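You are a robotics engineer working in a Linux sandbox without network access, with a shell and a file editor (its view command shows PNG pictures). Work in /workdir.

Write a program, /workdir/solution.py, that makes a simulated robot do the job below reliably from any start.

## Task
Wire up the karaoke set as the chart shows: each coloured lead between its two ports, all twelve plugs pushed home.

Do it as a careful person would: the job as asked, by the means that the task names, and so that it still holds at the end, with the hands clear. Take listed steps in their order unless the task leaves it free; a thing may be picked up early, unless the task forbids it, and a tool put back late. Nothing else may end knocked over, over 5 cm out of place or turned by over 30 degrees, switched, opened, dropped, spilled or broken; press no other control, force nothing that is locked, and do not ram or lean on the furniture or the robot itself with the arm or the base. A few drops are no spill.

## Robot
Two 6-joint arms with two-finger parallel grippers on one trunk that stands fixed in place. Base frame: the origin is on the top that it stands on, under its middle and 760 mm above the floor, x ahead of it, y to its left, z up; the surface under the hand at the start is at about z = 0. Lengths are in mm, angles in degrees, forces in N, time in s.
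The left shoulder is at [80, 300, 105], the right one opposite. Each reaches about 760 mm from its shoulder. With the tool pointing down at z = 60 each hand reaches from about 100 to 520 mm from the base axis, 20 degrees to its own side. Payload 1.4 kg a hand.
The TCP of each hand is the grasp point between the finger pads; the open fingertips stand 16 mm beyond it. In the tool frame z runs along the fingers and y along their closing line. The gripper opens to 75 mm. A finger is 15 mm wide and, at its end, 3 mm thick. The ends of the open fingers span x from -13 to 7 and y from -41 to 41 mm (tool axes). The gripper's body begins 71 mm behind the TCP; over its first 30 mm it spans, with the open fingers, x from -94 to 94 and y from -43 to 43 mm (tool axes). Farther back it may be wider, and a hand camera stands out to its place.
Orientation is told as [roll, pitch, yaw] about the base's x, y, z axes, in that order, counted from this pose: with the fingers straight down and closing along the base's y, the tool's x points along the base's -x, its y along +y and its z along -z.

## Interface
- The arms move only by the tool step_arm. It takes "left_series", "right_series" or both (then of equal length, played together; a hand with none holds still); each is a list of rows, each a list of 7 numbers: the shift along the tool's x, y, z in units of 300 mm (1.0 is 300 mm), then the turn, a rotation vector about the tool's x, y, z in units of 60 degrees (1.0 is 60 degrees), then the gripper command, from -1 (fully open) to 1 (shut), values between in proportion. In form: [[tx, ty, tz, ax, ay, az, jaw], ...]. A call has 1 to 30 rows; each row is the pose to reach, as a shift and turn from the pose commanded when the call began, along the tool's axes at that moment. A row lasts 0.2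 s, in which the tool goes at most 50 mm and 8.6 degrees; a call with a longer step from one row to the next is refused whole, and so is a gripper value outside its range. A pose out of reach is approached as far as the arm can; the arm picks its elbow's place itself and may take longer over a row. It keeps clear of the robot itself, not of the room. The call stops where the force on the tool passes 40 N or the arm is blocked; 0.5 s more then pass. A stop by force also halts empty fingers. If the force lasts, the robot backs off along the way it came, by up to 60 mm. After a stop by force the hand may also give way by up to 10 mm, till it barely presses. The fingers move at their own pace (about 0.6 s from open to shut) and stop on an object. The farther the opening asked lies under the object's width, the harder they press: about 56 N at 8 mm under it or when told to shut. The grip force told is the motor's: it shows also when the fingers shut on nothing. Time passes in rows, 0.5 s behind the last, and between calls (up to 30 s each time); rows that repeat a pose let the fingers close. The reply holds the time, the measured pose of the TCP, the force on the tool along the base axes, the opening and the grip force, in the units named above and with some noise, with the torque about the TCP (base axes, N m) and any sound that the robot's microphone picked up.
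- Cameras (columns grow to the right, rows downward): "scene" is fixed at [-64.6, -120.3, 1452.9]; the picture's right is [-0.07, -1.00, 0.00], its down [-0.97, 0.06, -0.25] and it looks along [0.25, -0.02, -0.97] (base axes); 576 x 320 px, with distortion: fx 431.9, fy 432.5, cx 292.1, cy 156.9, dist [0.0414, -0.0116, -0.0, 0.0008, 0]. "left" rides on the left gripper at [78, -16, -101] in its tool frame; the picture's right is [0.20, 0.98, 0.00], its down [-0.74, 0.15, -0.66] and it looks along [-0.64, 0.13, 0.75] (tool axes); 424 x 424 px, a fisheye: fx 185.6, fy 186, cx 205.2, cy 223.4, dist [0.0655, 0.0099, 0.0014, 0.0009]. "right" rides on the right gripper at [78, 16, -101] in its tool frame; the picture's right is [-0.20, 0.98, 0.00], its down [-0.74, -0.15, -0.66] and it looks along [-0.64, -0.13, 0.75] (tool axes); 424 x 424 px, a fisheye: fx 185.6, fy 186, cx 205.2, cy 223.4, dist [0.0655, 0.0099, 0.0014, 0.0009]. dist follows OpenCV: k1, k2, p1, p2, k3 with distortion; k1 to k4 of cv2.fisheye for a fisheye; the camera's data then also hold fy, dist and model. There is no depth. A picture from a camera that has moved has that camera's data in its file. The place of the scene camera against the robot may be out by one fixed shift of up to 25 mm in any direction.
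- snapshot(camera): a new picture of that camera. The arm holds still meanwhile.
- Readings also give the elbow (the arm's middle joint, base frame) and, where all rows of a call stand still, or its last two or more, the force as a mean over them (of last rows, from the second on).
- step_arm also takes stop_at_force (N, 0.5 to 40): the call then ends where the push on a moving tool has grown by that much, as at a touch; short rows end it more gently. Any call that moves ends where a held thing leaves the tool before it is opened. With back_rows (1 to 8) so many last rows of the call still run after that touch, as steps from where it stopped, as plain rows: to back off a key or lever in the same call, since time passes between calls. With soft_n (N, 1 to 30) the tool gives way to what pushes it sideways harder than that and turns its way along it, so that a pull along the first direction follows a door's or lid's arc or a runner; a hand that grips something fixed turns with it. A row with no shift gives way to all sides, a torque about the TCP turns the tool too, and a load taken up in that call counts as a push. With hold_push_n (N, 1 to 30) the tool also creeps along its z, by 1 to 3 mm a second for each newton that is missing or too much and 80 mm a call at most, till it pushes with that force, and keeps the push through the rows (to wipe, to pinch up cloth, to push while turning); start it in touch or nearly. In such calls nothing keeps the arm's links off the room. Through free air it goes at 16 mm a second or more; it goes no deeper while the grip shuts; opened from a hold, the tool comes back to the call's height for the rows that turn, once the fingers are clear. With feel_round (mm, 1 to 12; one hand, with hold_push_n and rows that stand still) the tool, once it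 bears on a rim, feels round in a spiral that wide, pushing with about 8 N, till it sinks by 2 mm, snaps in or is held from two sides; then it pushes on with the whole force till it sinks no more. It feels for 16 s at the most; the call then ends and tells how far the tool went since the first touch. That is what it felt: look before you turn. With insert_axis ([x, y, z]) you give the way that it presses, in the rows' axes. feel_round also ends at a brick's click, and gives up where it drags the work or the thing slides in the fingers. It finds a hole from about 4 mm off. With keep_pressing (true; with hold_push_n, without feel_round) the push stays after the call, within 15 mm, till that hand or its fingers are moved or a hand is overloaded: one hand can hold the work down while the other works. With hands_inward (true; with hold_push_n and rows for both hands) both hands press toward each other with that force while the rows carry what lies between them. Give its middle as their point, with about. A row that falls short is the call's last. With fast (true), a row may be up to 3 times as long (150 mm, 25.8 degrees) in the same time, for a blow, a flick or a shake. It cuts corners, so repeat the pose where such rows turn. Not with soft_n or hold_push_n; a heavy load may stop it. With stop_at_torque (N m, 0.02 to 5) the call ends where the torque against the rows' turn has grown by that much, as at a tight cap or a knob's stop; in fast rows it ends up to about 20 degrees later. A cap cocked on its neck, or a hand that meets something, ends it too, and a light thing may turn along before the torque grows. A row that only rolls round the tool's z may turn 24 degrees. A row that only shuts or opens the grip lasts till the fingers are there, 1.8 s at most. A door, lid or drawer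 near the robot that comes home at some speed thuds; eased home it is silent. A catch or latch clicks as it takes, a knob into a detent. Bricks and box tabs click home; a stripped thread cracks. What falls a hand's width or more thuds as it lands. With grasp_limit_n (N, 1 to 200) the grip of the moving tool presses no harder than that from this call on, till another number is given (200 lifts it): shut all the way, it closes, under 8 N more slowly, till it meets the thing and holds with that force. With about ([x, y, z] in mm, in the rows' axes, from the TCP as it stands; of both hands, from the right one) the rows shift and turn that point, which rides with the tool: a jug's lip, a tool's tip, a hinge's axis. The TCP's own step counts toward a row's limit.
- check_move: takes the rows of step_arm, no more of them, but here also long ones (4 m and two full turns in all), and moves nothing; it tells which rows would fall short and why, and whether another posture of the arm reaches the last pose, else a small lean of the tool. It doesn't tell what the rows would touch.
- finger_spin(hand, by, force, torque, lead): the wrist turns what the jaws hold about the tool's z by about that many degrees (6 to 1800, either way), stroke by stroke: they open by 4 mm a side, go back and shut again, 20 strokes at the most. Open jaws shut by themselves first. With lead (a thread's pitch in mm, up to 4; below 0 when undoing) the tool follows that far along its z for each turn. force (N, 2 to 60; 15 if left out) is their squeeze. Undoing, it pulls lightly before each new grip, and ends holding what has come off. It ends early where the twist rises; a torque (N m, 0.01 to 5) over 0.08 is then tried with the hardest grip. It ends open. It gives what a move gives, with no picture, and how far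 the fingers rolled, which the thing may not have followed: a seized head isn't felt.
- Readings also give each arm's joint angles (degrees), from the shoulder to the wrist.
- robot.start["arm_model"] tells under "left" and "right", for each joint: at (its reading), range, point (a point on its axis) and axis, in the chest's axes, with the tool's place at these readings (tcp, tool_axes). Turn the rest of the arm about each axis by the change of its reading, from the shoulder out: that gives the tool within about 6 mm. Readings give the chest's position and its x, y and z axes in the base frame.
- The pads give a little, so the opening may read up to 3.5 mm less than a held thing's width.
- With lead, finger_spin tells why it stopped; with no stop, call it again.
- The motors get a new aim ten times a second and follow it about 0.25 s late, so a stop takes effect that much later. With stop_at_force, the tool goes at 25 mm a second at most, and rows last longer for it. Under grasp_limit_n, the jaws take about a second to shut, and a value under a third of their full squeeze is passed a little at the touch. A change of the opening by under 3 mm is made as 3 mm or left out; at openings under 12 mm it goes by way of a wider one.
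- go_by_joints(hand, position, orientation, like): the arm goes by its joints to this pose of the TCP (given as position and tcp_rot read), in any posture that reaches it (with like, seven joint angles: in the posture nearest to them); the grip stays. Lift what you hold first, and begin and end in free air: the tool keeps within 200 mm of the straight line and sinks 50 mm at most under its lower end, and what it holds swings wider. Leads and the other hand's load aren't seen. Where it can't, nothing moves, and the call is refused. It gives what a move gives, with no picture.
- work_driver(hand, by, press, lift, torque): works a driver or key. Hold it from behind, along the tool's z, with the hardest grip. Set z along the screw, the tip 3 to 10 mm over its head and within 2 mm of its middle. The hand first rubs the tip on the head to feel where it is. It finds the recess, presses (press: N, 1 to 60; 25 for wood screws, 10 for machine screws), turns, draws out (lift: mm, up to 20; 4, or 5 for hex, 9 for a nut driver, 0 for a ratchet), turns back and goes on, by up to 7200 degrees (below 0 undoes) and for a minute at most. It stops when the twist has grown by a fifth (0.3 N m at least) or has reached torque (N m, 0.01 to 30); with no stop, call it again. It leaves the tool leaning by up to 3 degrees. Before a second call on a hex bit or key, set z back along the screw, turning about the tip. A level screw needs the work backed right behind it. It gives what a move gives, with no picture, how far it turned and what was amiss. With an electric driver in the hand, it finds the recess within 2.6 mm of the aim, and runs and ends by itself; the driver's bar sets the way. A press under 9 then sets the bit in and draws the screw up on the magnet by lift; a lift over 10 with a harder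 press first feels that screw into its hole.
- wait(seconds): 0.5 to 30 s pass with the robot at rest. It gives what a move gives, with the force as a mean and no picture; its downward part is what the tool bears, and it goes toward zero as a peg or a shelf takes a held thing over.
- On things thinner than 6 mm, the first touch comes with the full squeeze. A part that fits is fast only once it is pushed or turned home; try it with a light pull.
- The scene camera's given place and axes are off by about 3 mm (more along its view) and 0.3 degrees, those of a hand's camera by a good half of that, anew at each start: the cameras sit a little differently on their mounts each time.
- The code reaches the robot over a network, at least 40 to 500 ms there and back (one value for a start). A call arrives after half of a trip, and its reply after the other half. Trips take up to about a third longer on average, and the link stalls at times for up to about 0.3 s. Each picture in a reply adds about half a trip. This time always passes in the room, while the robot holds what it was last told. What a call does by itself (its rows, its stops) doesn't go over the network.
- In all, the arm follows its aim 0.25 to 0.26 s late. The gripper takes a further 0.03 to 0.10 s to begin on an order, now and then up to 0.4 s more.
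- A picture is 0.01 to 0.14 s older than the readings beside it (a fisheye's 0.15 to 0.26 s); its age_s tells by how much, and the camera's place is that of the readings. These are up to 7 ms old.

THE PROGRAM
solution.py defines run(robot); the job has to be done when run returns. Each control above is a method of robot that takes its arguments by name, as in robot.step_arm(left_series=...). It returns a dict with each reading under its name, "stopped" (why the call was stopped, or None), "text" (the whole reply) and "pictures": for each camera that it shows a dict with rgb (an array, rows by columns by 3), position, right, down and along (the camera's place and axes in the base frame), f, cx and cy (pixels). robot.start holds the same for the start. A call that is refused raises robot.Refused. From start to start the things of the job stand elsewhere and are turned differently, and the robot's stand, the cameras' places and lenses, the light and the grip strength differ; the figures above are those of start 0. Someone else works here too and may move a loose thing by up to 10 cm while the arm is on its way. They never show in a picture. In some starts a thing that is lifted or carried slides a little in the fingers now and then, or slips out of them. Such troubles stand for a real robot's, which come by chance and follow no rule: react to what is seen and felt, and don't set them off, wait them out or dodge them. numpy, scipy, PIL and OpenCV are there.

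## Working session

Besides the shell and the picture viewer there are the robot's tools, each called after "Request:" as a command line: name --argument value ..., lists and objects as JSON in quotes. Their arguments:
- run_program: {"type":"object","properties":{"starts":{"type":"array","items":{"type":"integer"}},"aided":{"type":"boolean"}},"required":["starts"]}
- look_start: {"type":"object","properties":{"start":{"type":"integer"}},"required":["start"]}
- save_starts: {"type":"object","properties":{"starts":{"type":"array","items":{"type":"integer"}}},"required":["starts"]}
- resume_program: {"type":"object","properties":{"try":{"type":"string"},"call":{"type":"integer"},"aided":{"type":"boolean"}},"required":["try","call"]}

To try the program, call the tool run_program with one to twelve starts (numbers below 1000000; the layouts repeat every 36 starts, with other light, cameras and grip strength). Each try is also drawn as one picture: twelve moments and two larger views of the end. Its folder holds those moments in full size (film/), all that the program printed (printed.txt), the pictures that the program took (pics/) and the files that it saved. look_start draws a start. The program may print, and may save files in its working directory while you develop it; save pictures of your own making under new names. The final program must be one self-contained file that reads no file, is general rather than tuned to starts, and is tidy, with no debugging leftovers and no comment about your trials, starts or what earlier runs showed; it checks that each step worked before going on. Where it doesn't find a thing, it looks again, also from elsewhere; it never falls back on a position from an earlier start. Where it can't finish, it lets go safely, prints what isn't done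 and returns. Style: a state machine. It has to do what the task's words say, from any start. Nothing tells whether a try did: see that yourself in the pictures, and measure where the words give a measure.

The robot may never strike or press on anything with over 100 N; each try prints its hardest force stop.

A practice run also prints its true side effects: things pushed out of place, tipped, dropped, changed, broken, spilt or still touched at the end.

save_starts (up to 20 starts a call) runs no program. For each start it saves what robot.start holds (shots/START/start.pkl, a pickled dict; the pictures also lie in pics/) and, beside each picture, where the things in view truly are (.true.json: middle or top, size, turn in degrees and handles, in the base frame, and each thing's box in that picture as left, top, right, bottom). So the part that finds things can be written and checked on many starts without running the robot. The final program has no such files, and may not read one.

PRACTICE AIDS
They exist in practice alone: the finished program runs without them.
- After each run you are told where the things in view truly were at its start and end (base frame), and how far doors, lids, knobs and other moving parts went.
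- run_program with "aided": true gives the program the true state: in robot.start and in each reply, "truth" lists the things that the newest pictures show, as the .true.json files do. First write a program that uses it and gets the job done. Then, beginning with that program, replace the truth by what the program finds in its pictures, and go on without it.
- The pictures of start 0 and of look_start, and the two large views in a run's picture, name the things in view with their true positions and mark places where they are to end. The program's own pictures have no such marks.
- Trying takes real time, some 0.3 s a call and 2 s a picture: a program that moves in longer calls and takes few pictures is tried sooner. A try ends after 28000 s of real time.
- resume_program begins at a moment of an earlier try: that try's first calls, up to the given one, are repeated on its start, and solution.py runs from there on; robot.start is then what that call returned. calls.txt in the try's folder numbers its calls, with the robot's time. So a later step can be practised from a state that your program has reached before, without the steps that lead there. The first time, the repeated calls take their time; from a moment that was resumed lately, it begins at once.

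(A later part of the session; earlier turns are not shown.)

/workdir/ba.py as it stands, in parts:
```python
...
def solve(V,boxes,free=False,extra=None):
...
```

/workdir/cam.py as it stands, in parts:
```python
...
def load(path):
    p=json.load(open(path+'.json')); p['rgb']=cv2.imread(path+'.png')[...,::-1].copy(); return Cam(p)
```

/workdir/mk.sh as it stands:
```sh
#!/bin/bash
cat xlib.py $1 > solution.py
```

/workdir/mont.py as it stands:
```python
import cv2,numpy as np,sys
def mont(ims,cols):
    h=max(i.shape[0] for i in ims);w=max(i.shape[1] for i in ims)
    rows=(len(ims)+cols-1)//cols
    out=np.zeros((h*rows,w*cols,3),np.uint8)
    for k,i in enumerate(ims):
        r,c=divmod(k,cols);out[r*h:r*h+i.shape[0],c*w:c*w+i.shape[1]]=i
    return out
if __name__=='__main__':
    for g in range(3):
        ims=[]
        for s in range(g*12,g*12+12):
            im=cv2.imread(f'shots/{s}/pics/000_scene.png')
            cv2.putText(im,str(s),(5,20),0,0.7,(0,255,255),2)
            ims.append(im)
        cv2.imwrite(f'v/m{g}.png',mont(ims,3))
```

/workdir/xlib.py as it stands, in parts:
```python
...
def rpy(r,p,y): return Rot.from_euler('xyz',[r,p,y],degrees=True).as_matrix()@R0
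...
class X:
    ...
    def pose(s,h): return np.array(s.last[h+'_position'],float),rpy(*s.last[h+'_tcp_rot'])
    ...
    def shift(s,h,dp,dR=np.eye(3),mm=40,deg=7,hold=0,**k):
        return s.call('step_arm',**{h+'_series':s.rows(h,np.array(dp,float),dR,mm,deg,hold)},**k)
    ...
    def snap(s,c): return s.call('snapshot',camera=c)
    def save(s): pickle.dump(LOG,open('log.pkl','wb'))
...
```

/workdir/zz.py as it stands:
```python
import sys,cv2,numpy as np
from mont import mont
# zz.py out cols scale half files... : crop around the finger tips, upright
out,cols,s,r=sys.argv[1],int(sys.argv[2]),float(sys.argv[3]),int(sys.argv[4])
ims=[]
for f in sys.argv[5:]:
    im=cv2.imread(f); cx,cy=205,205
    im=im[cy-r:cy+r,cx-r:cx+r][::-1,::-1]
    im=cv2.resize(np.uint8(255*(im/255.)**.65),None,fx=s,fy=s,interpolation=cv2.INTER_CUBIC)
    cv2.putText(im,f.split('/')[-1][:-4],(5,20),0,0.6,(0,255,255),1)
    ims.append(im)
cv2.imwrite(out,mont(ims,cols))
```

```bash
cd /workdir && ls runs/008_start18/pics; P=runs/008_start18/pics; python3 zz.py v/a.png 4 2.6 85 $(ls $P/*_right.png | tail -8); head -8 runs/008_start18/printed.txt
```

```text
071_right.json
071_right.png
073_right.json
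073_right.png
076_right.json
076_right.png
078_right.json
078_right.png
081_right.json
081_right.png
083_right.json
083_right.png
086_right.json
086_right.png
088_right.json
088_right.png
091_right.json
091_right.png
092_scene.json
092_scene.png
   true [313.0, -98.0, 22.0] -1.0 90 [15.0, 30.0]
servo [301.0, -96.8, 35.9] [-0.1, -30.4, 0.0] F [-1.0, 0.9, -1.8] [0.0, -0.04, 0.0] 13.9 None 53.6
   true [316.0, -101.0, 23.0] -1.0 90 [15.0, 30.0]
servo [301.9, -96.2, 38.1] [-0.1, -30.4, 0.0] F [0.0, 0.1, -1.4] [0.04, -0.02, -0.01] 13.9 None 55.0
   true [317.0, -101.0, 25.0] -1.0 90 [17.0, 33.0]
servo [302.0, -96.1, 38.2] [-0.1, -30.4, -0.1] F [-0.5, -0.5, -1.7] [0.01, -0.04, -0.02] 13.9 None 56.4
   true [317.0, -101.0, 25.0] -1.0 90 [17.0, 33.0]
feel [317.7, -96.5, 41.0] [-1.6, -25.0, 2.4] F [1.7, 1.1, -0.2] [-0.04, 0.12, 0.01] 13.6 stopped in row 5 (right hand): it sank and bears again, or is held from two sides; the commanded pose is now the measured one 62.8
```

View /workdir/v/a.png

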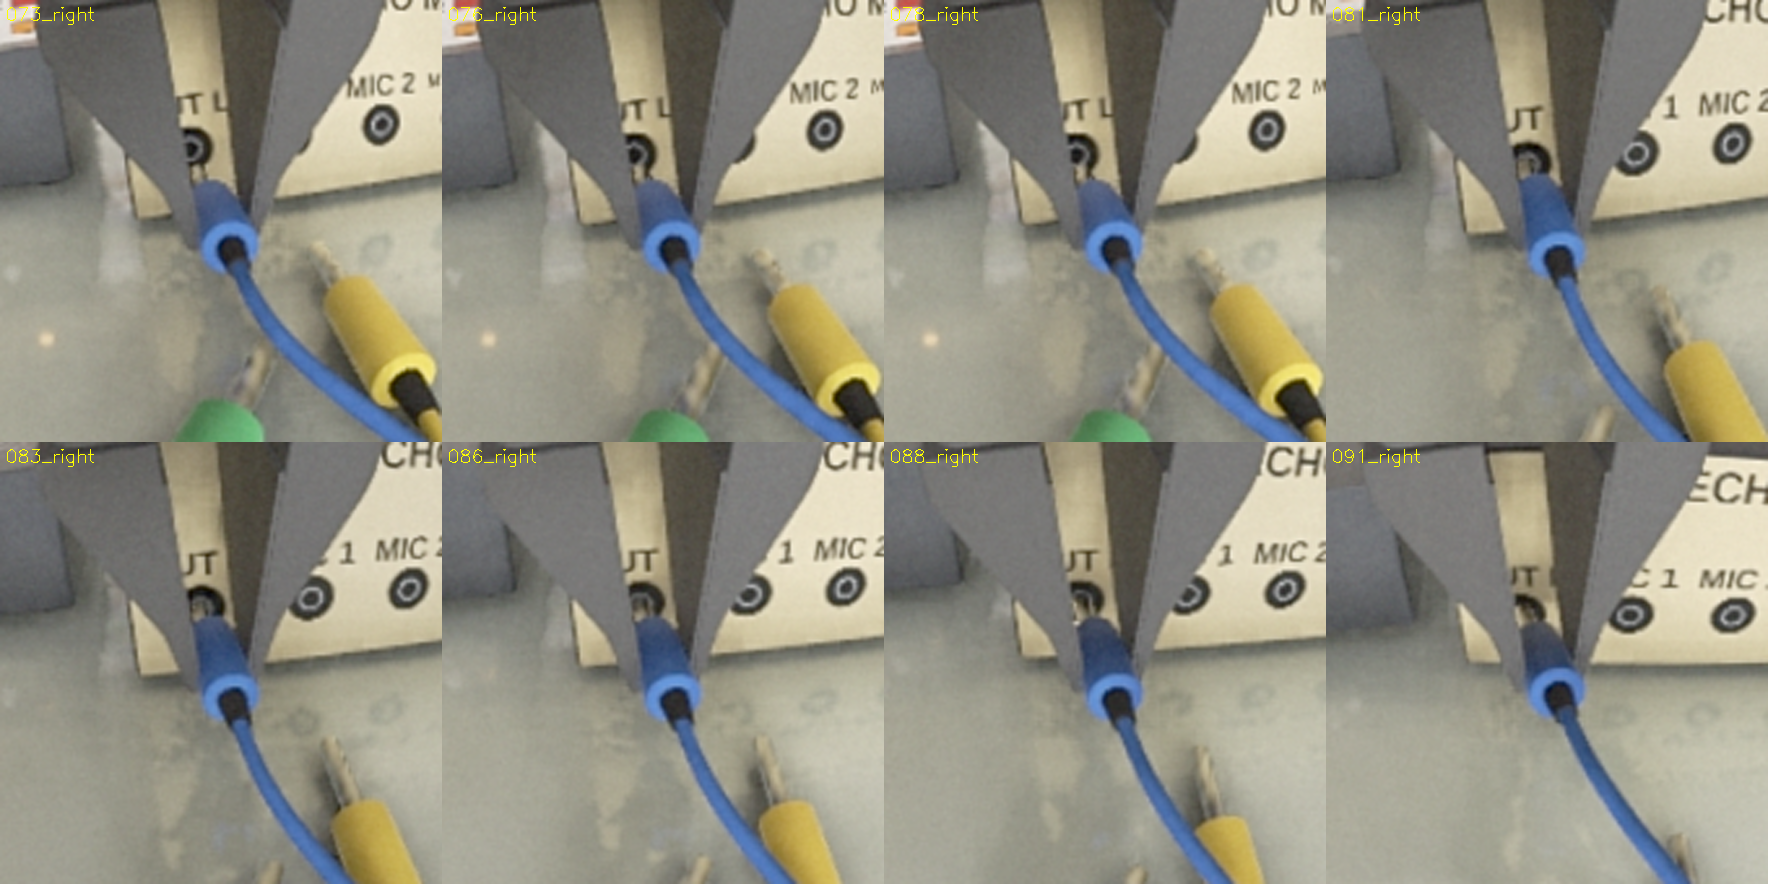

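View /workdir/runs/008_start18/film.png

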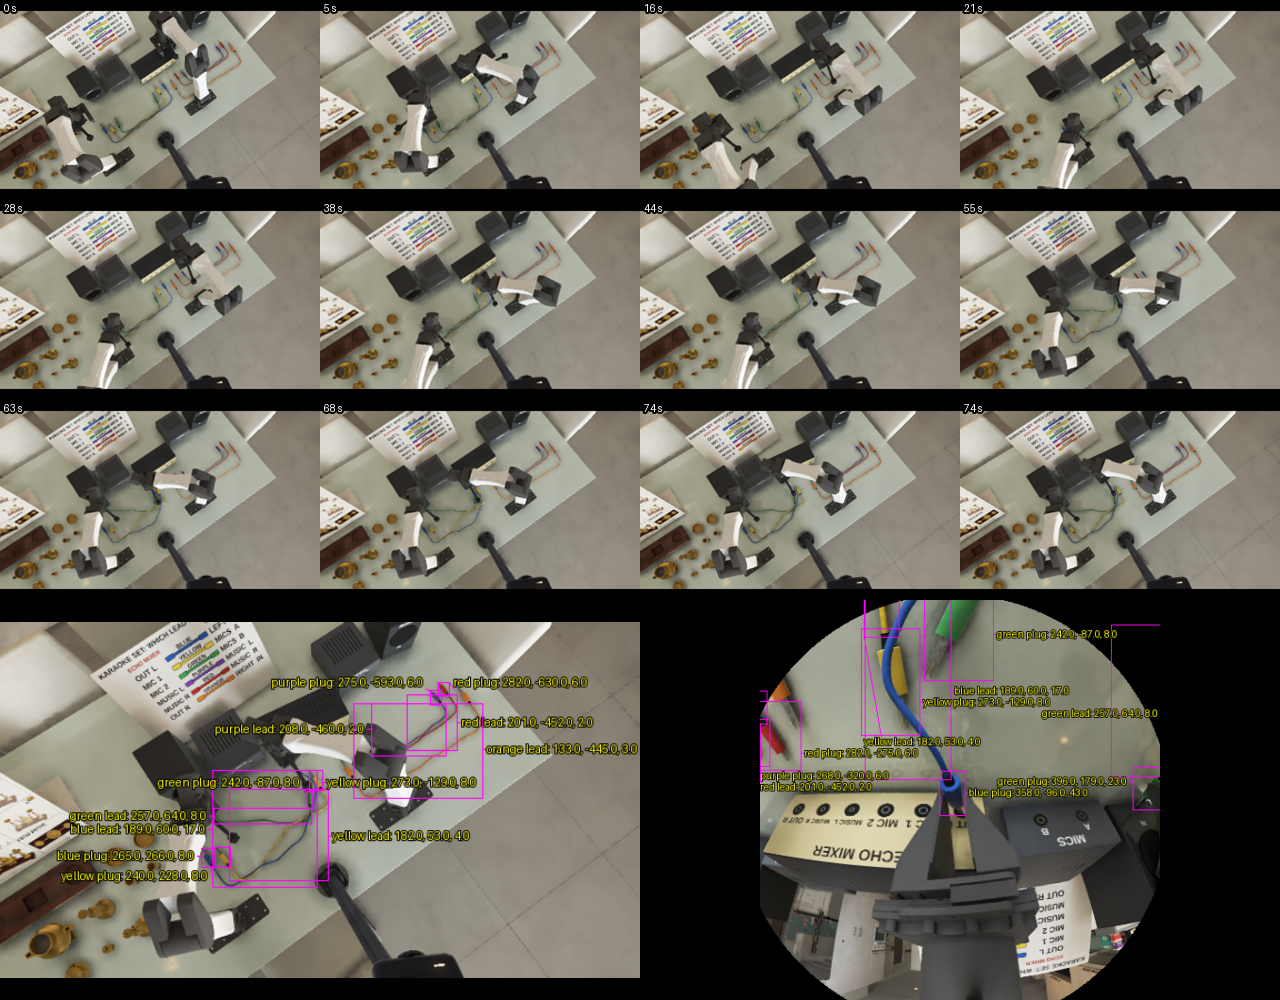

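```bash
cd /workdir && python3 -c "
import pickle,pprint
s=pickle.load(open('shots/18/start.pkl','rb'))
pprint.pprint(s['arm_model'],width=200)
print(s['text'][:1500])
"; cat ba.py | head -80
```

```text
{'left': {'at': [0.51, 4.09, 0.0, 99.86, 76.52, 89.67, 0.41],
          'axis': [[0.0, 0.0, -1.0], [0.0089, 1.0, 0.0], [0.0, 0.0, 0.0], [0.0089, 1.0, 0.0], [0.0089, 1.0, 0.0], [0.9999, -0.0089, -0.0081], [0.0081, 0.0056, 1.0]],
          'point': [[60.0, 300.0, -40.9], [80.0, 299.8, 0.0], [80.0, 299.8, 0.0], [98.8, 299.6, 263.4], [351.1, 297.4, 262.5], [390.0, 297.1, 188.2], [350.2, 297.2, 153.2]],
          'range': [[-148.0, 173.0], [-88.0, 118.0], [0.0, 0.0], [2.0, 175.0], [-88.0, 88.0], [2.0, 178.0], [-118.0, 118.0]],
          'slides': [False, False, False, False, False, False, False],
          'tcp': [305.1, 296.6, 22.6],
          'tool_axes': [[-1.0, 0.0017, 0.0081], [0.0017, 1.0, -0.0056], [-0.0081, -0.0056, -1.0]]},
 'right': {'at': [0.42, 25.88, 0.0, 73.62, 81.85, 89.78, 0.35],
           'axis': [[0.0, 0.0, 1.0], [-0.0074, 1.0, 0.0], [0.0, 0.0, 0.0], [-0.0074, 1.0, 0.0], [-0.0074, 1.0, 0.0], [-0.9997, -0.0074, 0.0236], [-0.0236, 0.0037, -0.9997]],
           'point': [[60.0, -300.0, -40.9], [80.0, -299.8, 0.0], [80.0, -299.8, 0.0], [195.2, -299.0, 237.6], [446.8, -297.1, 256.3], [484.5, -296.9, 181.4], [444.2, -297.0, 147.0]],
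           'range': [[-148.0, 173.0], [-88.0, 118.0], [0.0, 0.0], [2.0, 175.0], [-88.0, 88.0], [2.0, 178.0], [-118.0, 118.0]],
           'slides': [False, False, False, False, False, False, False],
           'tcp': [397.1, -296.6, 17.1],
           'tool_axes': [[-0.9997, -0.0012, 0.0236], [-0.0012, 1.0, 0.0037], [-0.0236, 0.0037, -0.9997]]}}
clock: 0.0
left_position: [305.0, 296.8, 127.6]
left_tcp_rot: [-0.3, 0.5, -0.1]
left_wrist_force: [-1.1, 0.5, 0.6]
left_moment: [0.01, 0.02, 0.04]
left_width: 75.0
left_finger_force: 0.0
left_joint angles: [0.5, 4.1, 0.0, 99.9, 76.5, 89.7, 0.4]
left_elbow: [99.2, 299.9, 368.0]
right_position: [397.2, -296.7, 122.0]
right_tcp_rot: [0.2, 1.4, 0.1]
right_wrist_force: [0.0, 0.4, 1.0]
right_moment: [-0.01, 0.01, -0.01]
right_width: 75.0
right_finger_force: 0.1
right_joint angles: [0.4, 25.9, 0.0, 73.6, 81.9, 89.8, 0.4]
right_elbow: [195.0, -299.0, 342.9]
chest position: [0.1, -0.0, 104.8]
chest axes: [[1.0, 0.0, 0.0], [0.0, 1.0, 0.0], [0.0, 0.0, 1.0]]
from vis0 import *
from scipy.optimize import least_squares
from scipy.sparse import lil_matrix
import copy
S=2
GEO={'spk':dict(W=110,H=170,ports=[0],z=24),'box':dict(W=150,H=70,ports=[-30,30],z=24),'mix':dict(W=250,H=90,ports=[-100,-60,-20,20,60,100],z=25)}
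KIND={'left':'spk','right':'spk','mics':'box','music':'box','mixer':'mix'}
DEP={'spk':120,'box':130,'mix':100}
def colour_mask(c):
    h=cv2.cvtColor(c.rgb,cv2.COLOR_RGB2HSV); x=c.rgb.astype(int)
    return cv2.dilate(((h[...,1]>140)&(x.max(2)-x.min(2)>30)).astype(np.uint8),np.ones((5,5),np.uint8))
def box_mask(c,boxes,skip):
    m=np.zeros((424,424),np.uint8); o0,u0,n0=frame(boxes[skip])
    for k,q in boxes.items():
        o,u,n=frame(q)
        if k==skip or (o-o0)@n0>-3: continue
        g=GEO[KIND[k]]; P=dense([o+u*a*g['W']/2+n*d+UP*z for a in(-1,1) for d in (0,min(DEP[KIND[k]],-(o-o0)@n0)) for z in (0,g['H'])],9)
        hull_mask(m,c.proj(P))
    return cv2.dilate(m,np.ones((5,5),np.uint8))
def rect(c,q,a0,a1,b0,b1,im,interp=cv2.INTER_CUBIC):
    a,b=np.meshgrid(np.arange(a0,a1+.01,1/S),np.arange(b0,b1+.01,1/S))
    uv=c.proj(fpts(q,np.stack([a,b],-1))).astype(np.float32)
    return cv2.remap(im,uv[...,0],uv[...,1],interp,borderMode=cv2.BORDER_REPLICATE)
def peak(r):
    j,i=np.unravel_index(np.argmax(r),r.shape)
    if not(0<j<r.shape[0]-1 and 0<i<r.shape[1]-1): return None
    f=lambda a,b,c:(a-c)/(2*(a-2*b+c))
    return i+f(*r[j,i-1:i+2]),j+f(*r[j-1:j+2,i]),r[j,i]
def ring_t(kind,blur):
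    a=np.arange(-12,12.01,1/S); r=np.hypot(*np.meshgrid(a,a))
    base={'mix':1,'box':.35,'spk':.2}[kind]; t=np.where(r<9,.1,base); t=np.where((r>3.2)&(r<4.8),.5,t)
    return cv2.GaussianBlur(t.astype(np.float32),(0,0),blur*S)
def measure(c,name,boxes,rad):
    q=boxes[name]; k=KIND[name]; g=GEO[k]; o,u,n=frame(q); out=[]
    m=c.mask|box_mask(c,boxes,name)
    def good(ab):
        d=fpts(q,ab)-c.p; D=np.linalg.norm(d); return D<330 and d@n/D>.6 and d@c.R[:,2]/D>.5,D/186
    for i,a in enumerate(g['ports']):
        ok,px=good([a,g['z']]); e=12+rad
        if not ok or rect(c,q,a-11,a+11,g['z']-11,g['z']+11,m,0).any(): continue
        p=peak(cv2.matchTemplate(rect(c,q,a-e,a+e,g['z']-e,g['z']+e,c.g),ring_t(k,.7*px),cv2.TM_CCOEFF_NORMED))
        if p and p[2]>.55: out.append((name,'p',i,c.proj(fpts(q,[a+p[0]/S-rad,g['z']+p[1]/S-rad])),p[2]))
    W,H=g['W']/2,g['H']
    segs=[('b',a) for a in np.arange(-W+12,W-8,20)]+[('t',a) for a in np.arange(-W+12,W-8,20)]+[(s,b) for s in 'lr' for b in np.arange(12,H-8,20)]
    for s,t in segs:
        ab={'b':(t,0),'t':(t,H),'l':(-W,t),'r':(W,t)}[s]; ok,px=good(ab); e=rad+3
        da,db=(7,e) if s in 'bt' else (e,7)
        if not ok or rect(c,q,ab[0]-da,ab[0]+da,ab[1]-db,ab[1]+db,m,0).any(): continue
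        r=rect(c,q,ab[0]-da,ab[0]+da,ab[1]-db,ab[1]+db,c.g).mean(1 if s in 'bt' else 0)
        d=np.abs(np.gradient(cv2.GaussianBlur(r[None],(0,0),1.)[0])); i=np.argmax(d[3:-3])+3
        if i in (3,len(d)-4) or d[i]<2.5 : continue
        if d[np.abs(np.arange(len(d))-i)>5].max(initial=0)>.6*d[i]: continue
        x=(i+(d[i-1]-d[i+1])/(2*(d[i-1]-2*d[i]+d[i+1])))/S-e
        out.append((name,s,t,c.proj(fpts(q,(ab[0],ab[1]+x) if s in 'bt' else (ab[0]+x,ab[1]))),d[i]))
    return out
def moved(c,x):
    d=copy.copy(c); d.p=c.p+x[:3]; d.R=Rot.from_rotvec(np.radians(x[3:])).as_matrix()@c.R; return d
def resid(c,obs,boxes,G):
    r=[]
    for name,s,t,uv,sc in obs:
        q=boxes[name]; g=G[KIND[name]]
        if s=='p': r+=list((c.proj(fpts(q,[g['ports'][t],g['z']]))-uv)/.2)
        else:
            ab=np.array({'b':(t,g.get('B',0)),'t':(t,g['H']),'l':(-g['W']/2,t),'r':(g['W']/2,t)}[s],float); e=np.array([1,0] if s in 'bt' else [0,1])
            a,b=c.proj(fpts(q,[ab,ab+e])); d=(b-a)/np.linalg.norm(b-a); r.append((d[0]*(a-uv)[1]-d[1]*(a-uv)[0])/.3)
    return r
def prep(run):
    V,L=views(run); V=[v for v in V if v.h!='scene'][2:]
    for c in V:
        c.g=c.rgb.astype(np.float32).mean(2); c.mask=grip_mask(c,c.h,c.read,2)|colour_mask(c); c.x=np.zeros(6)
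    return V,L
def solve(V,boxes,free=False,extra=None):
    names=list(boxes); nb=3*len(names)
    def unpack(x):
        B={k:x[3*i:3*i+3] for i,k in enumerate(names)}; G=copy.deepcopy(GEO); y=x[nb:nb+12]
        if free:
            for i,k in enumerate(G):
                G[k]['W']+=y[4*i];G[k]['H']+=y[4*i+1];G[k]['z']+=y[4*i+2]
                if k=='box': G[k]['ports']=[p+np.sign(p)*y[4*i+3] for p in G[k]['ports']]
        return B,G,x[nb+12:].reshape(-1,6)
```

```bash
cd /workdir && cat > kin.py <<'EOF'
import numpy as np, pickle
from scipy.spatial.transform import Rotation as Rot
from xlib import rpy
IDX=[0,1,3,4,5,6]
class Kin:
    def __init__(s,start,h):
        m=start['arm_model'][h]; c=np.array([0,0,104.9])
        s.q0=np.array(m['at'])[IDX]; s.ax=np.array(m['axis'])[IDX]; s.ax/=np.linalg.norm(s.ax,axis=1)[:,None]; s.pt=np.array(m['point'])[IDX]+c; s.p=np.array(m['tcp'])+c
        u,_,vt=np.linalg.svd(np.array(m['tool_axes']).T); s.R=u@vt
    def fk(s,q):
        R=np.eye(3); t=np.zeros(3); A=[];P=[]
        for a,p,d in zip(s.ax,s.pt,q-s.q0):
            A.append(R@a); P.append(R@p+t); r=Rot.from_rotvec(a*d,degrees=True).as_matrix(); t=t+R@(p-r@p); R=R@r
        p=R@s.p+t; A=np.array(A)
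        return p,R@s.R,np.vstack([np.cross(A,p-np.array(P)).T/1000,A.T])
    def ik(s,p,R,q):
        q=q.copy()
        for _ in range(8):
            p1,R1,J=s.fk(q); q+=np.degrees(np.linalg.solve(J,np.r_[(p-p1)/1000,Rot.from_matrix(R@R1.T).as_rotvec()]))
        return q
if __name__=='__main__':
  import sys
  np.set_printoptions(precision=2,suppress=True,linewidth=200)
  L=pickle.load(open('runs/006_start18/log.pkl','rb')); st=L[0][2]
  for h in ('left','right'):
    k=Kin(st,h); pc,Rc=np.array(st[h+'_position']),rpy(*st[h+'_tcp_rot']); D=[];T=[]
    for n,a,o in L[1:]:
        if n!='step_arm' or h+'_series' not in a: continue
        r=np.array(a[h+'_series'][-1]); pc=pc+Rc@r[:3]*300; Rc=Rc@Rot.from_rotvec(r[3:6]*60,degrees=True).as_matrix()
        q=np.array(o[h+'_joint angles'])[IDX]; p,R=np.array(o[h+'_position']),rpy(*o[h+'_tcp_rot'])
        p1,R1,J=k.fk(q); d=np.degrees(np.linalg.solve(J,np.r_[(pc-p)/1000,Rot.from_matrix(Rc@R.T).as_rotvec()])); tau=J.T@np.r_[o[h+'_wrist_force'],o[h+'_moment']]
        print(h,(p1-p).round(1),'cmd-meas',(pc-p).round(1),d,tau); D.append(d);T.append(tau)
    D=np.array(D);T=np.array(T)
    print([ (np.polyfit(np.radians(D[:,i]),-T[:,i],1).round(2),np.corrcoef(D[:,i],T[:,i])[0,1].round(2)) for i in range(6)])
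EOF
python3 kin.py
```

```text
left [ 0.1  0.  -0.2] cmd-meas [-9.5  1.  21.9] [  2.62  -3.95  -1.32   5.84   0.02 -22.08] [-0.19  0.09 -0.4  -0.47  0.14 -0.05]
left [ 0.3 -0.3 -0.3] cmd-meas [-27.5   1.1  21.3] [  8.24 -14.7   11.68  -1.96   4.38 -16.59] [ 0.38 -0.39 -1.47 -0.66  0.21 -0.12]
left [ 0.2 -0.2 -0.4] cmd-meas [-27.    0.8  21.8] [  8.24 -14.66  11.46  -1.88   4.36 -16.53] [-0.12 -0.1  -0.17 -0.04  0.09 -0.01]
left [ 0.2 -0.2 -0. ] cmd-meas [-27.1   1.2  21.8] [  8.06 -14.77  11.49  -1.94   4.17 -16.57] [-0.04 -0.1  -0.34 -0.15  0.15 -0.08]
left [ 0.  -0.   0.3] cmd-meas [-27.1   0.8  22. ] [  8.17 -14.76  11.44  -1.89   4.2  -16.56] [ 0.04  0.01  0.09  0.04 -0.09  0.04]
left [ 0.  -0.1  0.2] cmd-meas [-27.2   0.8  22.6] [  8.18 -14.96  11.49  -1.94   4.22 -16.52] [ 0.04 -0.1   0.2   0.24 -0.1   0.06]
left [ 0.1 -0.1  0.2] cmd-meas [-23.6  50.3  74. ] [-16.07 -22.67  -3.4    5.84 -16.41 -15.52] [ 0.19  0.05 -0.3  -0.3   0.02 -0.06]
left [0.3 0.  0. ] cmd-meas [-27.3  42.8  54.9] [-32.2   -5.79  -8.71  12.8  -31.98 -15.61] [ 0.49  0.31  0.54  0.1  -0.35  0.11]
left [ 0.1 -0.  -0.2] cmd-meas [-27.1  42.9  54.9] [-32.33  -5.75  -8.77  12.81 -32.13 -15.88] [ 0.2  -0.26 -0.61 -0.24 -0.08 -0.03]
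left [-0.1  0.3 -0.5] cmd-meas [-11.   12.4 107.7] [-16.93 -25.2   -9.95  17.86 -20.48  -1.92] [-0.06 -0.5  -1.52 -0.74  0.08 -0.07]
left [-0.1 -0.1 -0.2] cmd-meas [-11.3  12.5 107.7] [-15.96 -25.65  -9.52  17.99 -19.56  -1.27] [ 0.18 -0.4  -0.72 -0.14 -0.1  -0.02]
left [0.1 0.3 0. ] cmd-meas [ -9.8  -4.  110.8] [-12.15 -30.42  -8.65  22.82 -18.     1.96] [-0.12 -0.45 -1.1  -0.41  0.13  0.01]
left [ 0.1  0.3 -0.1] cmd-meas [ -9.8  -4.1 111.5] [-12.37 -30.84  -8.71  23.2  -18.33   1.53] [ 0.   -0.18 -0.11  0.18 -0.01  0.02]
left [ 0.  -0.4  0.4] cmd-meas [ -9.7  -5.  112.7] [-12.13 -31.62  -8.61  23.85 -18.22   1.8 ] [-0.03 -0.18 -0.25  0.03  0.02 -0.04]
left [ 0.   0.2 -0.4] cmd-meas [ -9.4  -5.7 110.6] [-12.   -31.44  -8.21  23.34 -18.14   1.99] [-0.14 -0.48 -0.5   0.12  0.06 -0.03]
left [ 0.   0.4 -0.3] cmd-meas [ -9.5  -7.2 107.9] [-11.63 -30.78  -7.95  22.59 -17.97   2.46] [ 0.31 -1.1  -1.54 -0.05 -0.23  0.02]
left [ 0.2  0.1 -0.1] cmd-meas [ -9.5  -8.5 105.3] [-11.34 -30.21  -7.58  21.72 -17.89   2.83] [ 0.02 -1.86 -2.36  0.13  0.01 -0.02]
left [-0.1  0.5 -0.3] cmd-meas [ -9.1  -9.5 102.9] [-11.2  -29.76  -7.27  20.99 -17.78   3.02] [ 0.1  -2.49 -3.16  0.19  0.   -0.07]
left [-0.2  0.5 -0.5] cmd-meas [ -9.5  -8.5 105.4] [-11.37 -30.31  -7.63  21.89 -17.88   2.87] [ 0.35 -2.   -2.64  0.09 -0.2   0.01]
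left [-0.3  0.1 -0.1] cmd-meas [-10.4  -4.2 105.9] [-11.1  -30.47  -7.25  22.47 -16.7    3.47] [ 0.46 -1.73 -2.32  0.05 -0.2   0.  ]
left [-0.1  0.2 -0.4] cmd-meas [ -9.9   6.3 113.9] [-14.82 -29.14  -9.39  20.78 -19.02  -0.4 ] [ 0.02  0.3   0.67  0.23 -0.08  0.02]
left [-0.2  0.2 -0.3] cmd-meas [ -9.   13.9 116.8] [-14.02 -24.78  -4.52  17.36 -22.27   2.87] [ 0.67  1.01  2.69  1.58 -0.4   0.03]
left [-0.1  0.  -0.1] cmd-meas [-10.3  14.1 116.9] [-13.8  -24.98  -3.84  16.8  -22.21   2.75] [-0.02  0.39  1.23  0.73  0.01 -0.02]
left [ 0.  -0.3  0. ] cmd-meas [ -8.5  18.3 115.8] [-13.59 -22.69  -2.57  14.25 -22.59   3.39] [ 0.24  1.09  2.58  1.51 -0.12 -0.06]
left [-0.3 -0.1 -0.5] cmd-meas [ -8.5  17.7 115.8] [-13.41 -22.76  -2.31  13.96 -22.48   3.3 ] [ 0.18  0.32  0.73  0.41 -0.1   0.  ]
[(array([ 0.38, -0.06]), np.float64(-0.33)), (array([-2.32, -0.56]), np.float64(0.41)), (array([-1.78,  0.33]), np.float64(0.17)), (array([-0.64,  0.06]), np.float64(0.2)), (array([-0.39, -0.06]), np.float64(0.51)), (array([-0.02,  0.01]), np.float64(0.07))]
right [-0.1 -0.   0.2] cmd-meas [-29.6  -0.2  20.7] [  2.69  -8.22   3.46   5.05  -0.14 -18.61] [ 0.1  -0.27 -0.97 -0.61  0.04 -0.06]
right [0.4 0.4 0. ] cmd-meas [-45.1   1.6  13.5] [ 11.51 -15.    15.1   -1.23   6.51 -12.12] [ 0.28  0.01 -0.39 -0.29 -0.14 -0.01]
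right [0.4 0.3 0. ] cmd-meas [-45.1   1.5  13.5] [ 11.5  -15.01  15.11  -1.23   6.51 -12.14] [-0.08 -0.    0.12  0.09 -0.04  0.  ]
right [ 0.1 -0.2 -0.1] cmd-meas [-44.4   1.5  14. ] [ 11.35 -14.93  14.81  -1.11   6.28 -12.29] [-0.05 -0.23 -0.15  0.13  0.11 -0.06]
right [-0.1  0.  -0.1] cmd-meas [-44.9   1.6  15.1] [ 11.42 -15.34  14.97  -1.21   6.26 -12.32] [-0.09  0.03  0.35  0.25 -0.08  0.03]
right [-0.1 -0.3 -0.1] cmd-meas [-44.9   1.7  15.1] [ 11.42 -15.34  14.97  -1.21   6.26 -12.32] [-0.02  0.03  0.    0.    0.    0.01]
right [ 0.1 -0.2 -0.5] cmd-meas [-43.5 -30.5  58.9] [ -7.07 -18.76   0.96   7.    -9.56 -10.78] [ 0.57  0.14 -0.22 -0.21 -0.22 -0.09]
right [ 0.1  0.  -0.2] cmd-meas [-42.8 -28.3  47.3] [-19.04  -9.79  -4.22  11.77 -19.63 -14.72] [ 0.28 -0.15 -0.86 -0.58 -0.14  0.01]
right [-0.5  0.3 -0.5] cmd-meas [-42.4 -28.2  47. ] [-19.06  -9.64  -4.31  11.76 -19.67 -15.  ] [ 0.14 -0.06 -0.36 -0.27 -0.08  0.01]
right [ 0.   0.2 -0.1] cmd-meas [-44.2 -13.1  76. ] [ -2.93 -24.09  -1.43  16.07 -10.25  -0.6 ] [-0.41 -0.17 -0.19  0.09  0.33 -0.19]
right [ 0.  -0.1 -0.2] cmd-meas [-43.2 -13.   79.1] [ -2.91 -25.1   -1.26  16.19 -10.07  -0.84] [ 0.    0.36  0.88  0.43 -0.08  0.01]
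right [0.3 0.1 0.2] cmd-meas [-41.6  -4.   76.6] [ -1.22 -27.08   0.21  17.49  -9.4    0.84] [ 0.4  -0.44 -0.69 -0.13 -0.23  0.09]
right [-0.5 -0.2 -0.5] cmd-meas [-41.8  -3.1  77.7] [ -1.02 -27.51   0.2   18.16  -9.4    0.93] [-0.09 -0.17 -0.23  0.02  0.06  0.02]
right [-0.4 -0.1 -0.3] cmd-meas [-42.3  -2.9  77.1] [ -0.89 -27.75   0.58  18.06  -9.35   1.07] [ 0.33 -0.29 -0.26  0.1  -0.19  0.02]
right [ 0.  0. -0.] cmd-meas [-42.1  -1.7  76.9] [ -0.76 -27.84   0.7   18.03  -9.38   1.19] [ 0.16 -0.39 -0.38 -0.03 -0.06  0.05]
right [-0.1  0.  -0.3] cmd-meas [-41.8  -1.3  74.1] [ -0.66 -27.4    1.09  17.24  -9.3    1.37] [ 0.17 -0.94 -1.3  -0.21 -0.05  0.01]
right [-0.  -0.3 -0.1] cmd-meas [-41.7  -0.9  71.4] [ -0.6  -26.94   1.46  16.47  -9.24   1.53] [ 0.08 -1.69 -1.73  0.04  0.03 -0.06]
right [-0.  -0.1 -0.3] cmd-meas [-41.8  -0.   68.5] [ -0.37 -26.45   1.85  15.71  -9.11   1.85] [ 0.11 -2.26 -2.22  0.19  0.01 -0.06]
right [ 0.2 -0.2 -0.1] cmd-meas [-41.8  -0.9  71.3] [ -0.62 -26.95   1.49  16.46  -9.26   1.7 ] [-0.22 -1.5  -1.31  0.27  0.2  -0.1 ]
right [ 0.  -0.1 -0.5] cmd-meas [-43.8  -3.5  71.3] [ -0.54 -26.87   1.32  17.6   -8.77   2.02] [ 0.27 -1.15 -1.26  0.04 -0.08 -0.02]
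right [-0.3  0.4 -0.3] cmd-meas [-41.8  -9.   78.3] [ -2.31 -25.82  -0.59  16.24  -9.88  -0.04] [-0.53  0.86  1.83  0.82  0.29 -0.21]
right [-0.1 -0.  -0.1] cmd-meas [-43.1  -4.6  97.1] [  1.23 -25.7    3.25  11.71  -7.15   2.17] [ 0.1   0.08 -0.54 -0.45  0.    0.  ]
right [0.  0.3 0.1] cmd-meas [-45.3  -7.1  97.2] [  1.11 -25.92   3.75  11.97  -7.38   2.11] [-0.23 -0.25 -0.46 -0.2   0.12 -0.06]
[(array([ 0.39, -0.06]), np.float64(-0.22)), (array([-2.1 , -0.42]), np.float64(0.36)), (array([-1.28,  0.53]), np.float64(0.17)), (array([-0.44,  0.11]), np.float64(0.18)), (array([-0.04,  0.  ]), np.float64(0.04)), (array([0.05, 0.03]), np.float64(-0.1))]
```

```bash
cd /workdir && python3 -c "
import pickle,numpy as np
L=pickle.load(open('runs/006_start18/log.pkl','rb'))
for n,a,o in L[1:]:
    if n=='step_arm': print(o['clock'],[ (k,len(v),np.round(v[-1],3).tolist()) for k,v in a.items()],o['stopped'],o['left_position'],o['left_tcp_rot'],[l for l in o['text'].split('\n') if not l.startswith(('left_','right_','chest','clock','left joints','right joints'))])
" | cut -c1-330 | head -16
```

```text
2.6 [('left_series', 14, [0.085, -0.001, -0.241, -0.01, -0.003, 1.498, -1.0]), ('right_series', 14, [0.397, 0.001, -0.25, 0.021, -0.016, -1.498, -1.0])] None [289.5, 296.0, 178.1] [0.4, -0.4, -65.3] ['left hand out of reach, approached as far as the arm can: row 10 (row 10: joint 4 at its end (1 is at the shoulder); short by 4.0
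4.5 [('left_series', 7, [-0.153, -0.033, 0.095, -0.082, 0.415, 0.407, -1.0]), ('right_series', 7, [-0.134, 0.087, 0.097, 0.072, 0.413, -0.35, -1.0])] None [297.6, 249.9, 150.3] [0.0, 24.5, -90.3] ['right hand out of reach, approached as far as the arm can: row 6 (row 6: joint 4 at its end (1 is at the shoulder); short by 9.0 mm 
5.3 [('left_series', 1, [0.0, 0.0, 0.0, 0.0, 0.0, 0.0, -1.0]), ('right_series', 1, [0.0, 0.0, 0.0, 0.0, 0.0, 0.0, -1.0])] None [297.1, 250.2, 149.8] [-0.1, 24.6, -90.4] []
6.7 [('left_series', 1, [0.0, 0.0, 0.0, 0.0, 0.0, 0.0, -0.2]), ('right_series', 1, [0.0, 0.0, 0.0, 0.0, 0.0, 0.0, -0.2])] None [297.2, 249.8, 149.8] [-0.1, 24.8, -90.6] []
8.0 [('left_series', 1, [0.0, 0.0, 0.0, 0.0, 0.0, 0.0, 0.6]), ('right_series', 1, [0.0, 0.0, 0.0, 0.0, 0.0, 0.0, 0.6])] None [297.2, 250.2, 149.6] [-0.1, 24.8, -90.5] []
9.5 [('left_series', 1, [0.0, 0.0, 0.0, 0.0, 0.0, 0.0, 1.0]), ('right_series', 1, [0.0, 0.0, 0.0, 0.0, 0.0, 0.0, 1.0])] None [297.3, 250.2, 149.0] [-0.3, 24.9, -90.6] []
10.6 [('left_series', 7, [0.213, -0.06, -0.088, 0.106, -0.406, -0.501, 1.0]), ('right_series', 7, [0.175, 0.055, -0.092, -0.086, -0.337, 0.446, 1.0])] None [297.2, 250.2, 149.0] [-0.3, 24.9, -90.5] ['left hand out of reach, approached as far as the arm can: row 1 (row 1: joint 4 at its end (1 is at the shoulder); short by 13.0 m
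14.5 [('left_series', 16, [0.142, -0.058, 0.063, 0.062, -0.587, -1.537, 1.0]), ('right_series', 16, [0.095, 0.038, 0.062, 0.014, -0.503, 1.402, 1.0])] None [279.2, 298.5, 149.6] [0.3, -19.9, -0.6] []
15.9 [('left_series', 1, [0.0, 0.0, 0.0, 0.0, 0.0, 0.0, 0.147])] None [279.0, 298.4, 149.6] [0.3, -20.0, -0.4] []
17.3 [('left_series', 4, [0.24, -0.388, 0.2, 0.059, -0.167, 0.115, 0.147])] None [231.1, 185.0, 71.4] [-0.6, -29.9, -7.5] []
18.1 [('left_series', 1, [0.004, -0.008, 0.011, -0.006, -0.002, 0.007, 0.147])] None [231.9, 181.2, 69.3] [-0.4, -30.1, -7.8] []
19.3 [('left_series', 2, [0.075, 0.005, 0.123, -0.005, 0.002, 0.003, 0.147])] None [231.5, 181.4, 26.1] [0.0, -30.2, -7.8] []
20.1 [('left_series', 1, [0.002, 0.004, -0.001, 0.002, 0.003, 0.003, 0.147])] None [231.1, 182.4, 24.9] [0.1, -30.1, -7.8] []
21.5 [('left_series', 3, [0.005, -0.0, 0.009, 0.0, 0.0, 0.0, 0.147])] None [231.1, 182.1, 20.9] [0.2, -30.1, -7.9] []
22.7 [('left_series', 3, [0.005, -0.0, 0.009, 0.0, 0.0, 0.0, 0.147])] None [231.0, 181.6, 20.3] [0.2, -30.1, -8.0] []
23.9 [('left_series', 3, [0.005, -0.0, 0.009, 0.0, 0.0, 0.0, 0.147])] None [231.2, 181.9, 20.2] [0.2, -30.1, -8.1] []
```

```bash
cd /workdir && cat > k2.py <<'EOF'
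from kin import *
np.set_printoptions(precision=2,suppress=True,linewidth=200)
L=pickle.load(open('runs/006_start18/log.pkl','rb')); st=L[0][2]
for h in ('left','right'):
    k=Kin(st,h); D=[];T=[]; pc=None
    for n,a,o in L[1:]:
        if n!='step_arm' or o['clock']<14: continue
        q=np.array(o[h+'_joint angles'])[IDX]; p,R=np.array(o[h+'_position']),rpy(*o[h+'_tcp_rot'])
        if pc is None: pc,Rc=p,R; continue
        if h+'_series' not in a: continue
        r=np.array(a[h+'_series'][-1]); pc=pc+Rc@r[:3]*300; Rc=Rc@Rot.from_rotvec(r[3:6]*60,degrees=True).as_matrix()
        p1,R1,J=k.fk(q); d=np.degrees(np.linalg.solve(J,np.r_[(pc-p)/1000,Rot.from_matrix(Rc@R.T).as_rotvec()])); tau=J.T@np.r_[o[h+'_wrist_force'],o[h+'_moment']]
        print(h,'cmd-meas',(pc-p).round(1),Rot.from_matrix(Rc@R.T).as_rotvec(degrees=True).round(1),d,tau, o[h+'_wrist_force']); D.append(d);T.append(tau)
    D=np.array(D);T=np.array(T)
    print([ (np.polyfit(np.radians(D[:,i]),-T[:,i],1).round(2),np.corrcoef(D[:,i],T[:,i])[0,1].round(2)) for i in range(6)])
EOF
python3 k2.py
```

```text
left cmd-meas [0.2 0.1 0. ] [ 0.   0.1 -0.2] [-0.04  0.14 -0.1   0.06 -0.08 -0.23] [ 0.2  -0.26 -0.61 -0.24 -0.08 -0.03] [0.8, -0.7, 1.6]
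left cmd-meas [-0.3 -2.2 -3.3] [ 0.5 -0.1 -0.4] [ 0.98  0.71  0.39 -0.74  0.64  0.35] [-0.06 -0.5  -1.52 -0.74  0.08 -0.07] [2.9, -0.9, 2.8]
left cmd-meas [-1.  -0.9 -4.6] [ 0.9 -0.  -0.4] [ 1.01  0.68  0.64 -0.7   0.86  0.27] [ 0.18 -0.4  -0.72 -0.14 -0.1  -0.02] [-0.4, -0.5, 2.3]
left cmd-meas [-1.3  0.9 -4.7] [ 0.9  0.2 -0.6] [ 0.47  0.71  0.64 -0.73  0.44 -0.36] [-0.12 -0.45 -1.1  -0.41  0.13  0.01] [1.6, -0.5, 2.4]
left cmd-meas [-1.2  1.  -3.6] [ 0.8  0.3 -0.8] [ 0.25  0.57  0.44 -0.46  0.12 -0.75] [ 0.   -0.18 -0.11  0.18 -0.01  0.02] [-1.1, 0.5, 1.6]
left cmd-meas [-1.2  1.3 -2.6] [ 0.7  0.3 -0.8] [ 0.1   0.36  0.31 -0.18  0.01 -0.81] [-0.03 -0.18 -0.25  0.03  0.02 -0.04] [-0.1, 0.5, 1.3]
left cmd-meas [-1.2  1.9 -5. ] [ 0.7  0.3 -0.7] [-0.03  0.56  0.8  -0.87 -0.   -0.84] [-0.14 -0.48 -0.5   0.12  0.06 -0.03] [-0.7, 1.5, 3.2]
left cmd-meas [-1.4  1.6 -7.9] [ 0.7  0.3 -0.6] [ 0.11  0.91  1.31 -1.69  0.1  -0.61] [ 0.31 -1.1  -1.54 -0.05 -0.23  0.02] [-2.2, 0.0, 6.9]
left cmd-meas [ -1.5   1.5 -10.8] [ 0.6  0.3 -0.5] [ 0.09  1.18  1.89 -2.56  0.05 -0.55] [ 0.02 -1.86 -2.36  0.13  0.01 -0.02] [-3.3, 2.3, 12.0]
left cmd-meas [ -1.2   1.9 -13.5] [ 0.6  0.3 -0.4] [-0.03  1.5   2.39 -3.38  0.04 -0.57] [ 0.1  -2.49 -3.16  0.19  0.   -0.07] [-4.5, 3.0, 16.2]
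left cmd-meas [ -1.5   1.5 -10.7] [ 0.6  0.3 -0.4] [ 0.11  1.2   1.85 -2.51  0.1  -0.44] [ 0.35 -2.   -2.64  0.09 -0.2   0.01] [-4.2, 1.1, 13.0]
left cmd-meas [ -2.4   5.8 -10.2] [1.7 0.  0.1] [ 0.33  0.8   1.84 -1.5   1.33 -0.19] [ 0.46 -1.73 -2.32  0.05 -0.2   0.  ] [-4.0, 0.2, 11.2]
left cmd-meas [-0.1 -0.4  1. ] [ 0.3 -0.5 -0.3] [ 0.6  -0.29  0.03  0.04  0.62  0.05] [ 0.02  0.3   0.67  0.23 -0.08  0.02] [-0.7, 0.3, -1.6]
left cmd-meas [ 0.2 -0.9  0. ] [ 0.3  0.2 -0.4] [ 0.19  0.3  -0.33  0.23  0.05 -0.27] [ 0.67  1.01  2.69  1.58 -0.4   0.03] [-6.8, 0.4, -2.1]
left cmd-meas [-1.2 -0.3 -0.2] [ 0.3  0.1 -0.5] [ 0.23 -0.1   0.12  0.07  0.07 -0.35] [-0.02  0.39  1.23  0.73  0.01 -0.02] [-2.9, 1.2, -0.8]
left cmd-meas [ 0.8 -0.5 -1.1] [ 0.3 -0.2 -0.6] [ 0.13  0.17  0.18 -0.59  0.09 -0.59] [ 0.24  1.09  2.58  1.51 -0.12 -0.06] [-5.7, 1.4, -2.1]
left cmd-meas [ 0.8 -0.9 -1.1] [ 0.4 -0.4 -0.9] [ 0.26  0.08  0.34 -0.84  0.18 -0.77] [ 0.18  0.32  0.73  0.41 -0.1   0.  ] [-1.7, 0.1, -0.7]
[(array([ 5.79, -0.17]), np.float64(-0.15)), (array([107.06,  -0.54]), np.float64(-0.87)), (array([102.53,  -0.82]), np.float64(-0.85)), (array([-7.38, -0.34]), np.float64(0.23)), (array([1.33, 0.07]), np.float64(-0.07)), (array([0.21, 0.02]), np.float64(-0.04))]
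right cmd-meas [ 0.4  0.1 -0.3] [-0.1  0.1  0.3] [ 0.08  0.17 -0.06 -0.01  0.02 -0.2 ] [ 0.14 -0.06 -0.36 -0.27 -0.08  0.01] [1.0, 0.6, 0.5]
right cmd-meas [-0.5 -1.2 -1.4] [-0.6  0.4  0.4] [-0.06  0.37 -0.05  0.22  0.03 -0.51] [-0.41 -0.17 -0.19  0.09  0.33 -0.19] [1.0, -1.9, 1.2]
right cmd-meas [ 0.4 -1.3  2. ] [-0.3 -0.2  0.4] [-0.11 -0.28 -0.25  0.38  0.15 -0.67] [ 0.    0.36  0.88  0.43 -0.08  0.01] [-1.4, -0.7, -1.5]
right cmd-meas [ 0.8 -1.4 -1.6] [-0.5  0.   0.5] [-0.21  0.3   0.18 -0.42  0.07 -0.87] [ 0.4  -0.44 -0.69 -0.13 -0.23  0.09] [-1.0, 1.6, 2.3]
right cmd-meas [ 0.5 -1.3 -0.6] [-0.6  0.2  0.6] [-0.19  0.34 -0.16  0.08  0.01 -0.87] [-0.09 -0.17 -0.23  0.02  0.06  0.02] [0.0, -0.2, 1.1]
right cmd-meas [-0.1 -1.8 -1.3] [-0.6  0.2  0.6] [-0.2   0.21  0.1  -0.05  0.   -0.88] [ 0.33 -0.29 -0.26  0.1  -0.19  0.02] [-1.5, 0.7, 1.9]
right cmd-meas [-0.  -1.4 -1.6] [-0.5  0.2  0.6] [-0.18  0.29  0.13 -0.21 -0.07 -0.88] [ 0.16 -0.39 -0.38 -0.03 -0.06  0.05] [-1.0, 0.3, 1.8]
right cmd-meas [ 0.2 -1.6 -4.5] [-0.5  0.2  0.5] [-0.24  0.65  0.61 -1.05 -0.05 -0.85] [ 0.17 -0.94 -1.3  -0.21 -0.05  0.01] [-0.5, 0.5, 4.8]
right cmd-meas [ 0.3 -1.9 -7.3] [-0.5  0.2  0.4] [-0.31  0.97  1.1  -1.84 -0.04 -0.82] [ 0.08 -1.69 -1.73  0.04  0.03 -0.06] [-2.3, -1.3, 8.9]
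right cmd-meas [  0.1  -1.7 -10.2] [-0.5  0.2  0.3] [-0.22  1.33  1.58 -2.63  0.04 -0.63] [ 0.11 -2.26 -2.22  0.19  0.01 -0.06] [-3.6, -1.9, 12.3]
right cmd-meas [ 0.2 -1.9 -7.4] [-0.4  0.2  0.3] [-0.32  0.94  1.15 -1.86 -0.05 -0.66] [-0.22 -1.5  -1.31  0.27  0.2  -0.1 ] [-2.2, -2.7, 8.4]
right cmd-meas [-1.8 -4.5 -7.4] [-1.3  0.7 -0. ] [-0.19  1.04  0.83 -0.64  0.47 -0.41] [ 0.27 -1.15 -1.26  0.04 -0.08 -0.02] [-2.0, 0.0, 6.4]
right cmd-meas [ 1.4 -0.7  0.6] [-0.1 -0.3  0.3] [-0.23 -0.13  0.03 -0.26  0.03 -0.59] [-0.53  0.86  1.83  0.82  0.29 -0.21] [-0.7, -3.4, -3.4]
right cmd-meas [ 2.   1.3 -0.8] [-0.  -0.4  0.5] [ 0.    0.26  0.07 -0.84  0.08 -0.63] [ 0.1   0.08 -0.54 -0.45  0.    0.  ] [1.6, 1.7, -0.6]
right cmd-meas [-0.2 -1.5 -1.3] [-0.3  0.2  0.6] [-0.22 -0.02  0.3  -0.24 -0.27 -0.79] [-0.23 -0.25 -0.46 -0.2   0.12 -0.06] [1.3, -0.1, 0.8]
[(array([-9.15, -0.05]), np.float64(0.07)), (array([96.74, -0.19]), np.float64(-0.94)), (array([82.92,  0.01]), np.float64(-0.8)), (array([-0.11, -0.05]), np.float64(0.01)), (array([15.86, -0.03]), np.float64(-0.26)), (array([8.34, 0.13]), np.float64(-0.35))]
```

```bash
cd /workdir && cat > e6.py <<'EOF'
def port(q,a,z=25.):
    t=math.radians(q[2]); return np.array([q[0]+a*math.sin(t),q[1]-a*math.cos(t),z]),np.array([math.cos(t),math.sin(t),0])
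def tru(x,h,name,v=True):
    o=x.snap(h); p,R=x.pose(h)
    c=[t for t in o['truth'] if t['name']==name]
    if not c: print('no truth'); return None
    t=min(c,key=lambda t:np.linalg.norm(np.array(t['centre'])-p))
    if v: print('   true',t['centre'],t['yaw']+90,t['tilt'],t['foot_top_z'])
    return t
def show(tag,o,h): print(tag,o[h+'_position'],o[h+'_tcp_rot'],'F',o.get(h+'_mean force'),o[h+'_moment'],o[h+'_joint angles'],o['stopped'] or '',end='')
def run(robot):
    x=X(robot); x.jaw={'left':1.,'right':1.}
    try:
        h,name='right','blue plug'; P,n=port((358.5,-201.3,-.3),-80,25.5)
        for k in range(2):
            t=tru(x,h,name,0); e=P-n*(36+4)-np.array(t['centre'])
            x.shift(h,e,hold=2)
        show('at',x.last,h); tru(x,h,name)
        for k in range(8):
            show('fwd',x.shift(h,n*4,hold=3),h); tru(x,h,name)
        for k in range(4):
            show('back',x.shift(h,-n*8,hold=3),h); tru(x,h,name)
    finally: x.save()
EOF
./mk.sh e6.py
```

```text
(no output)
```

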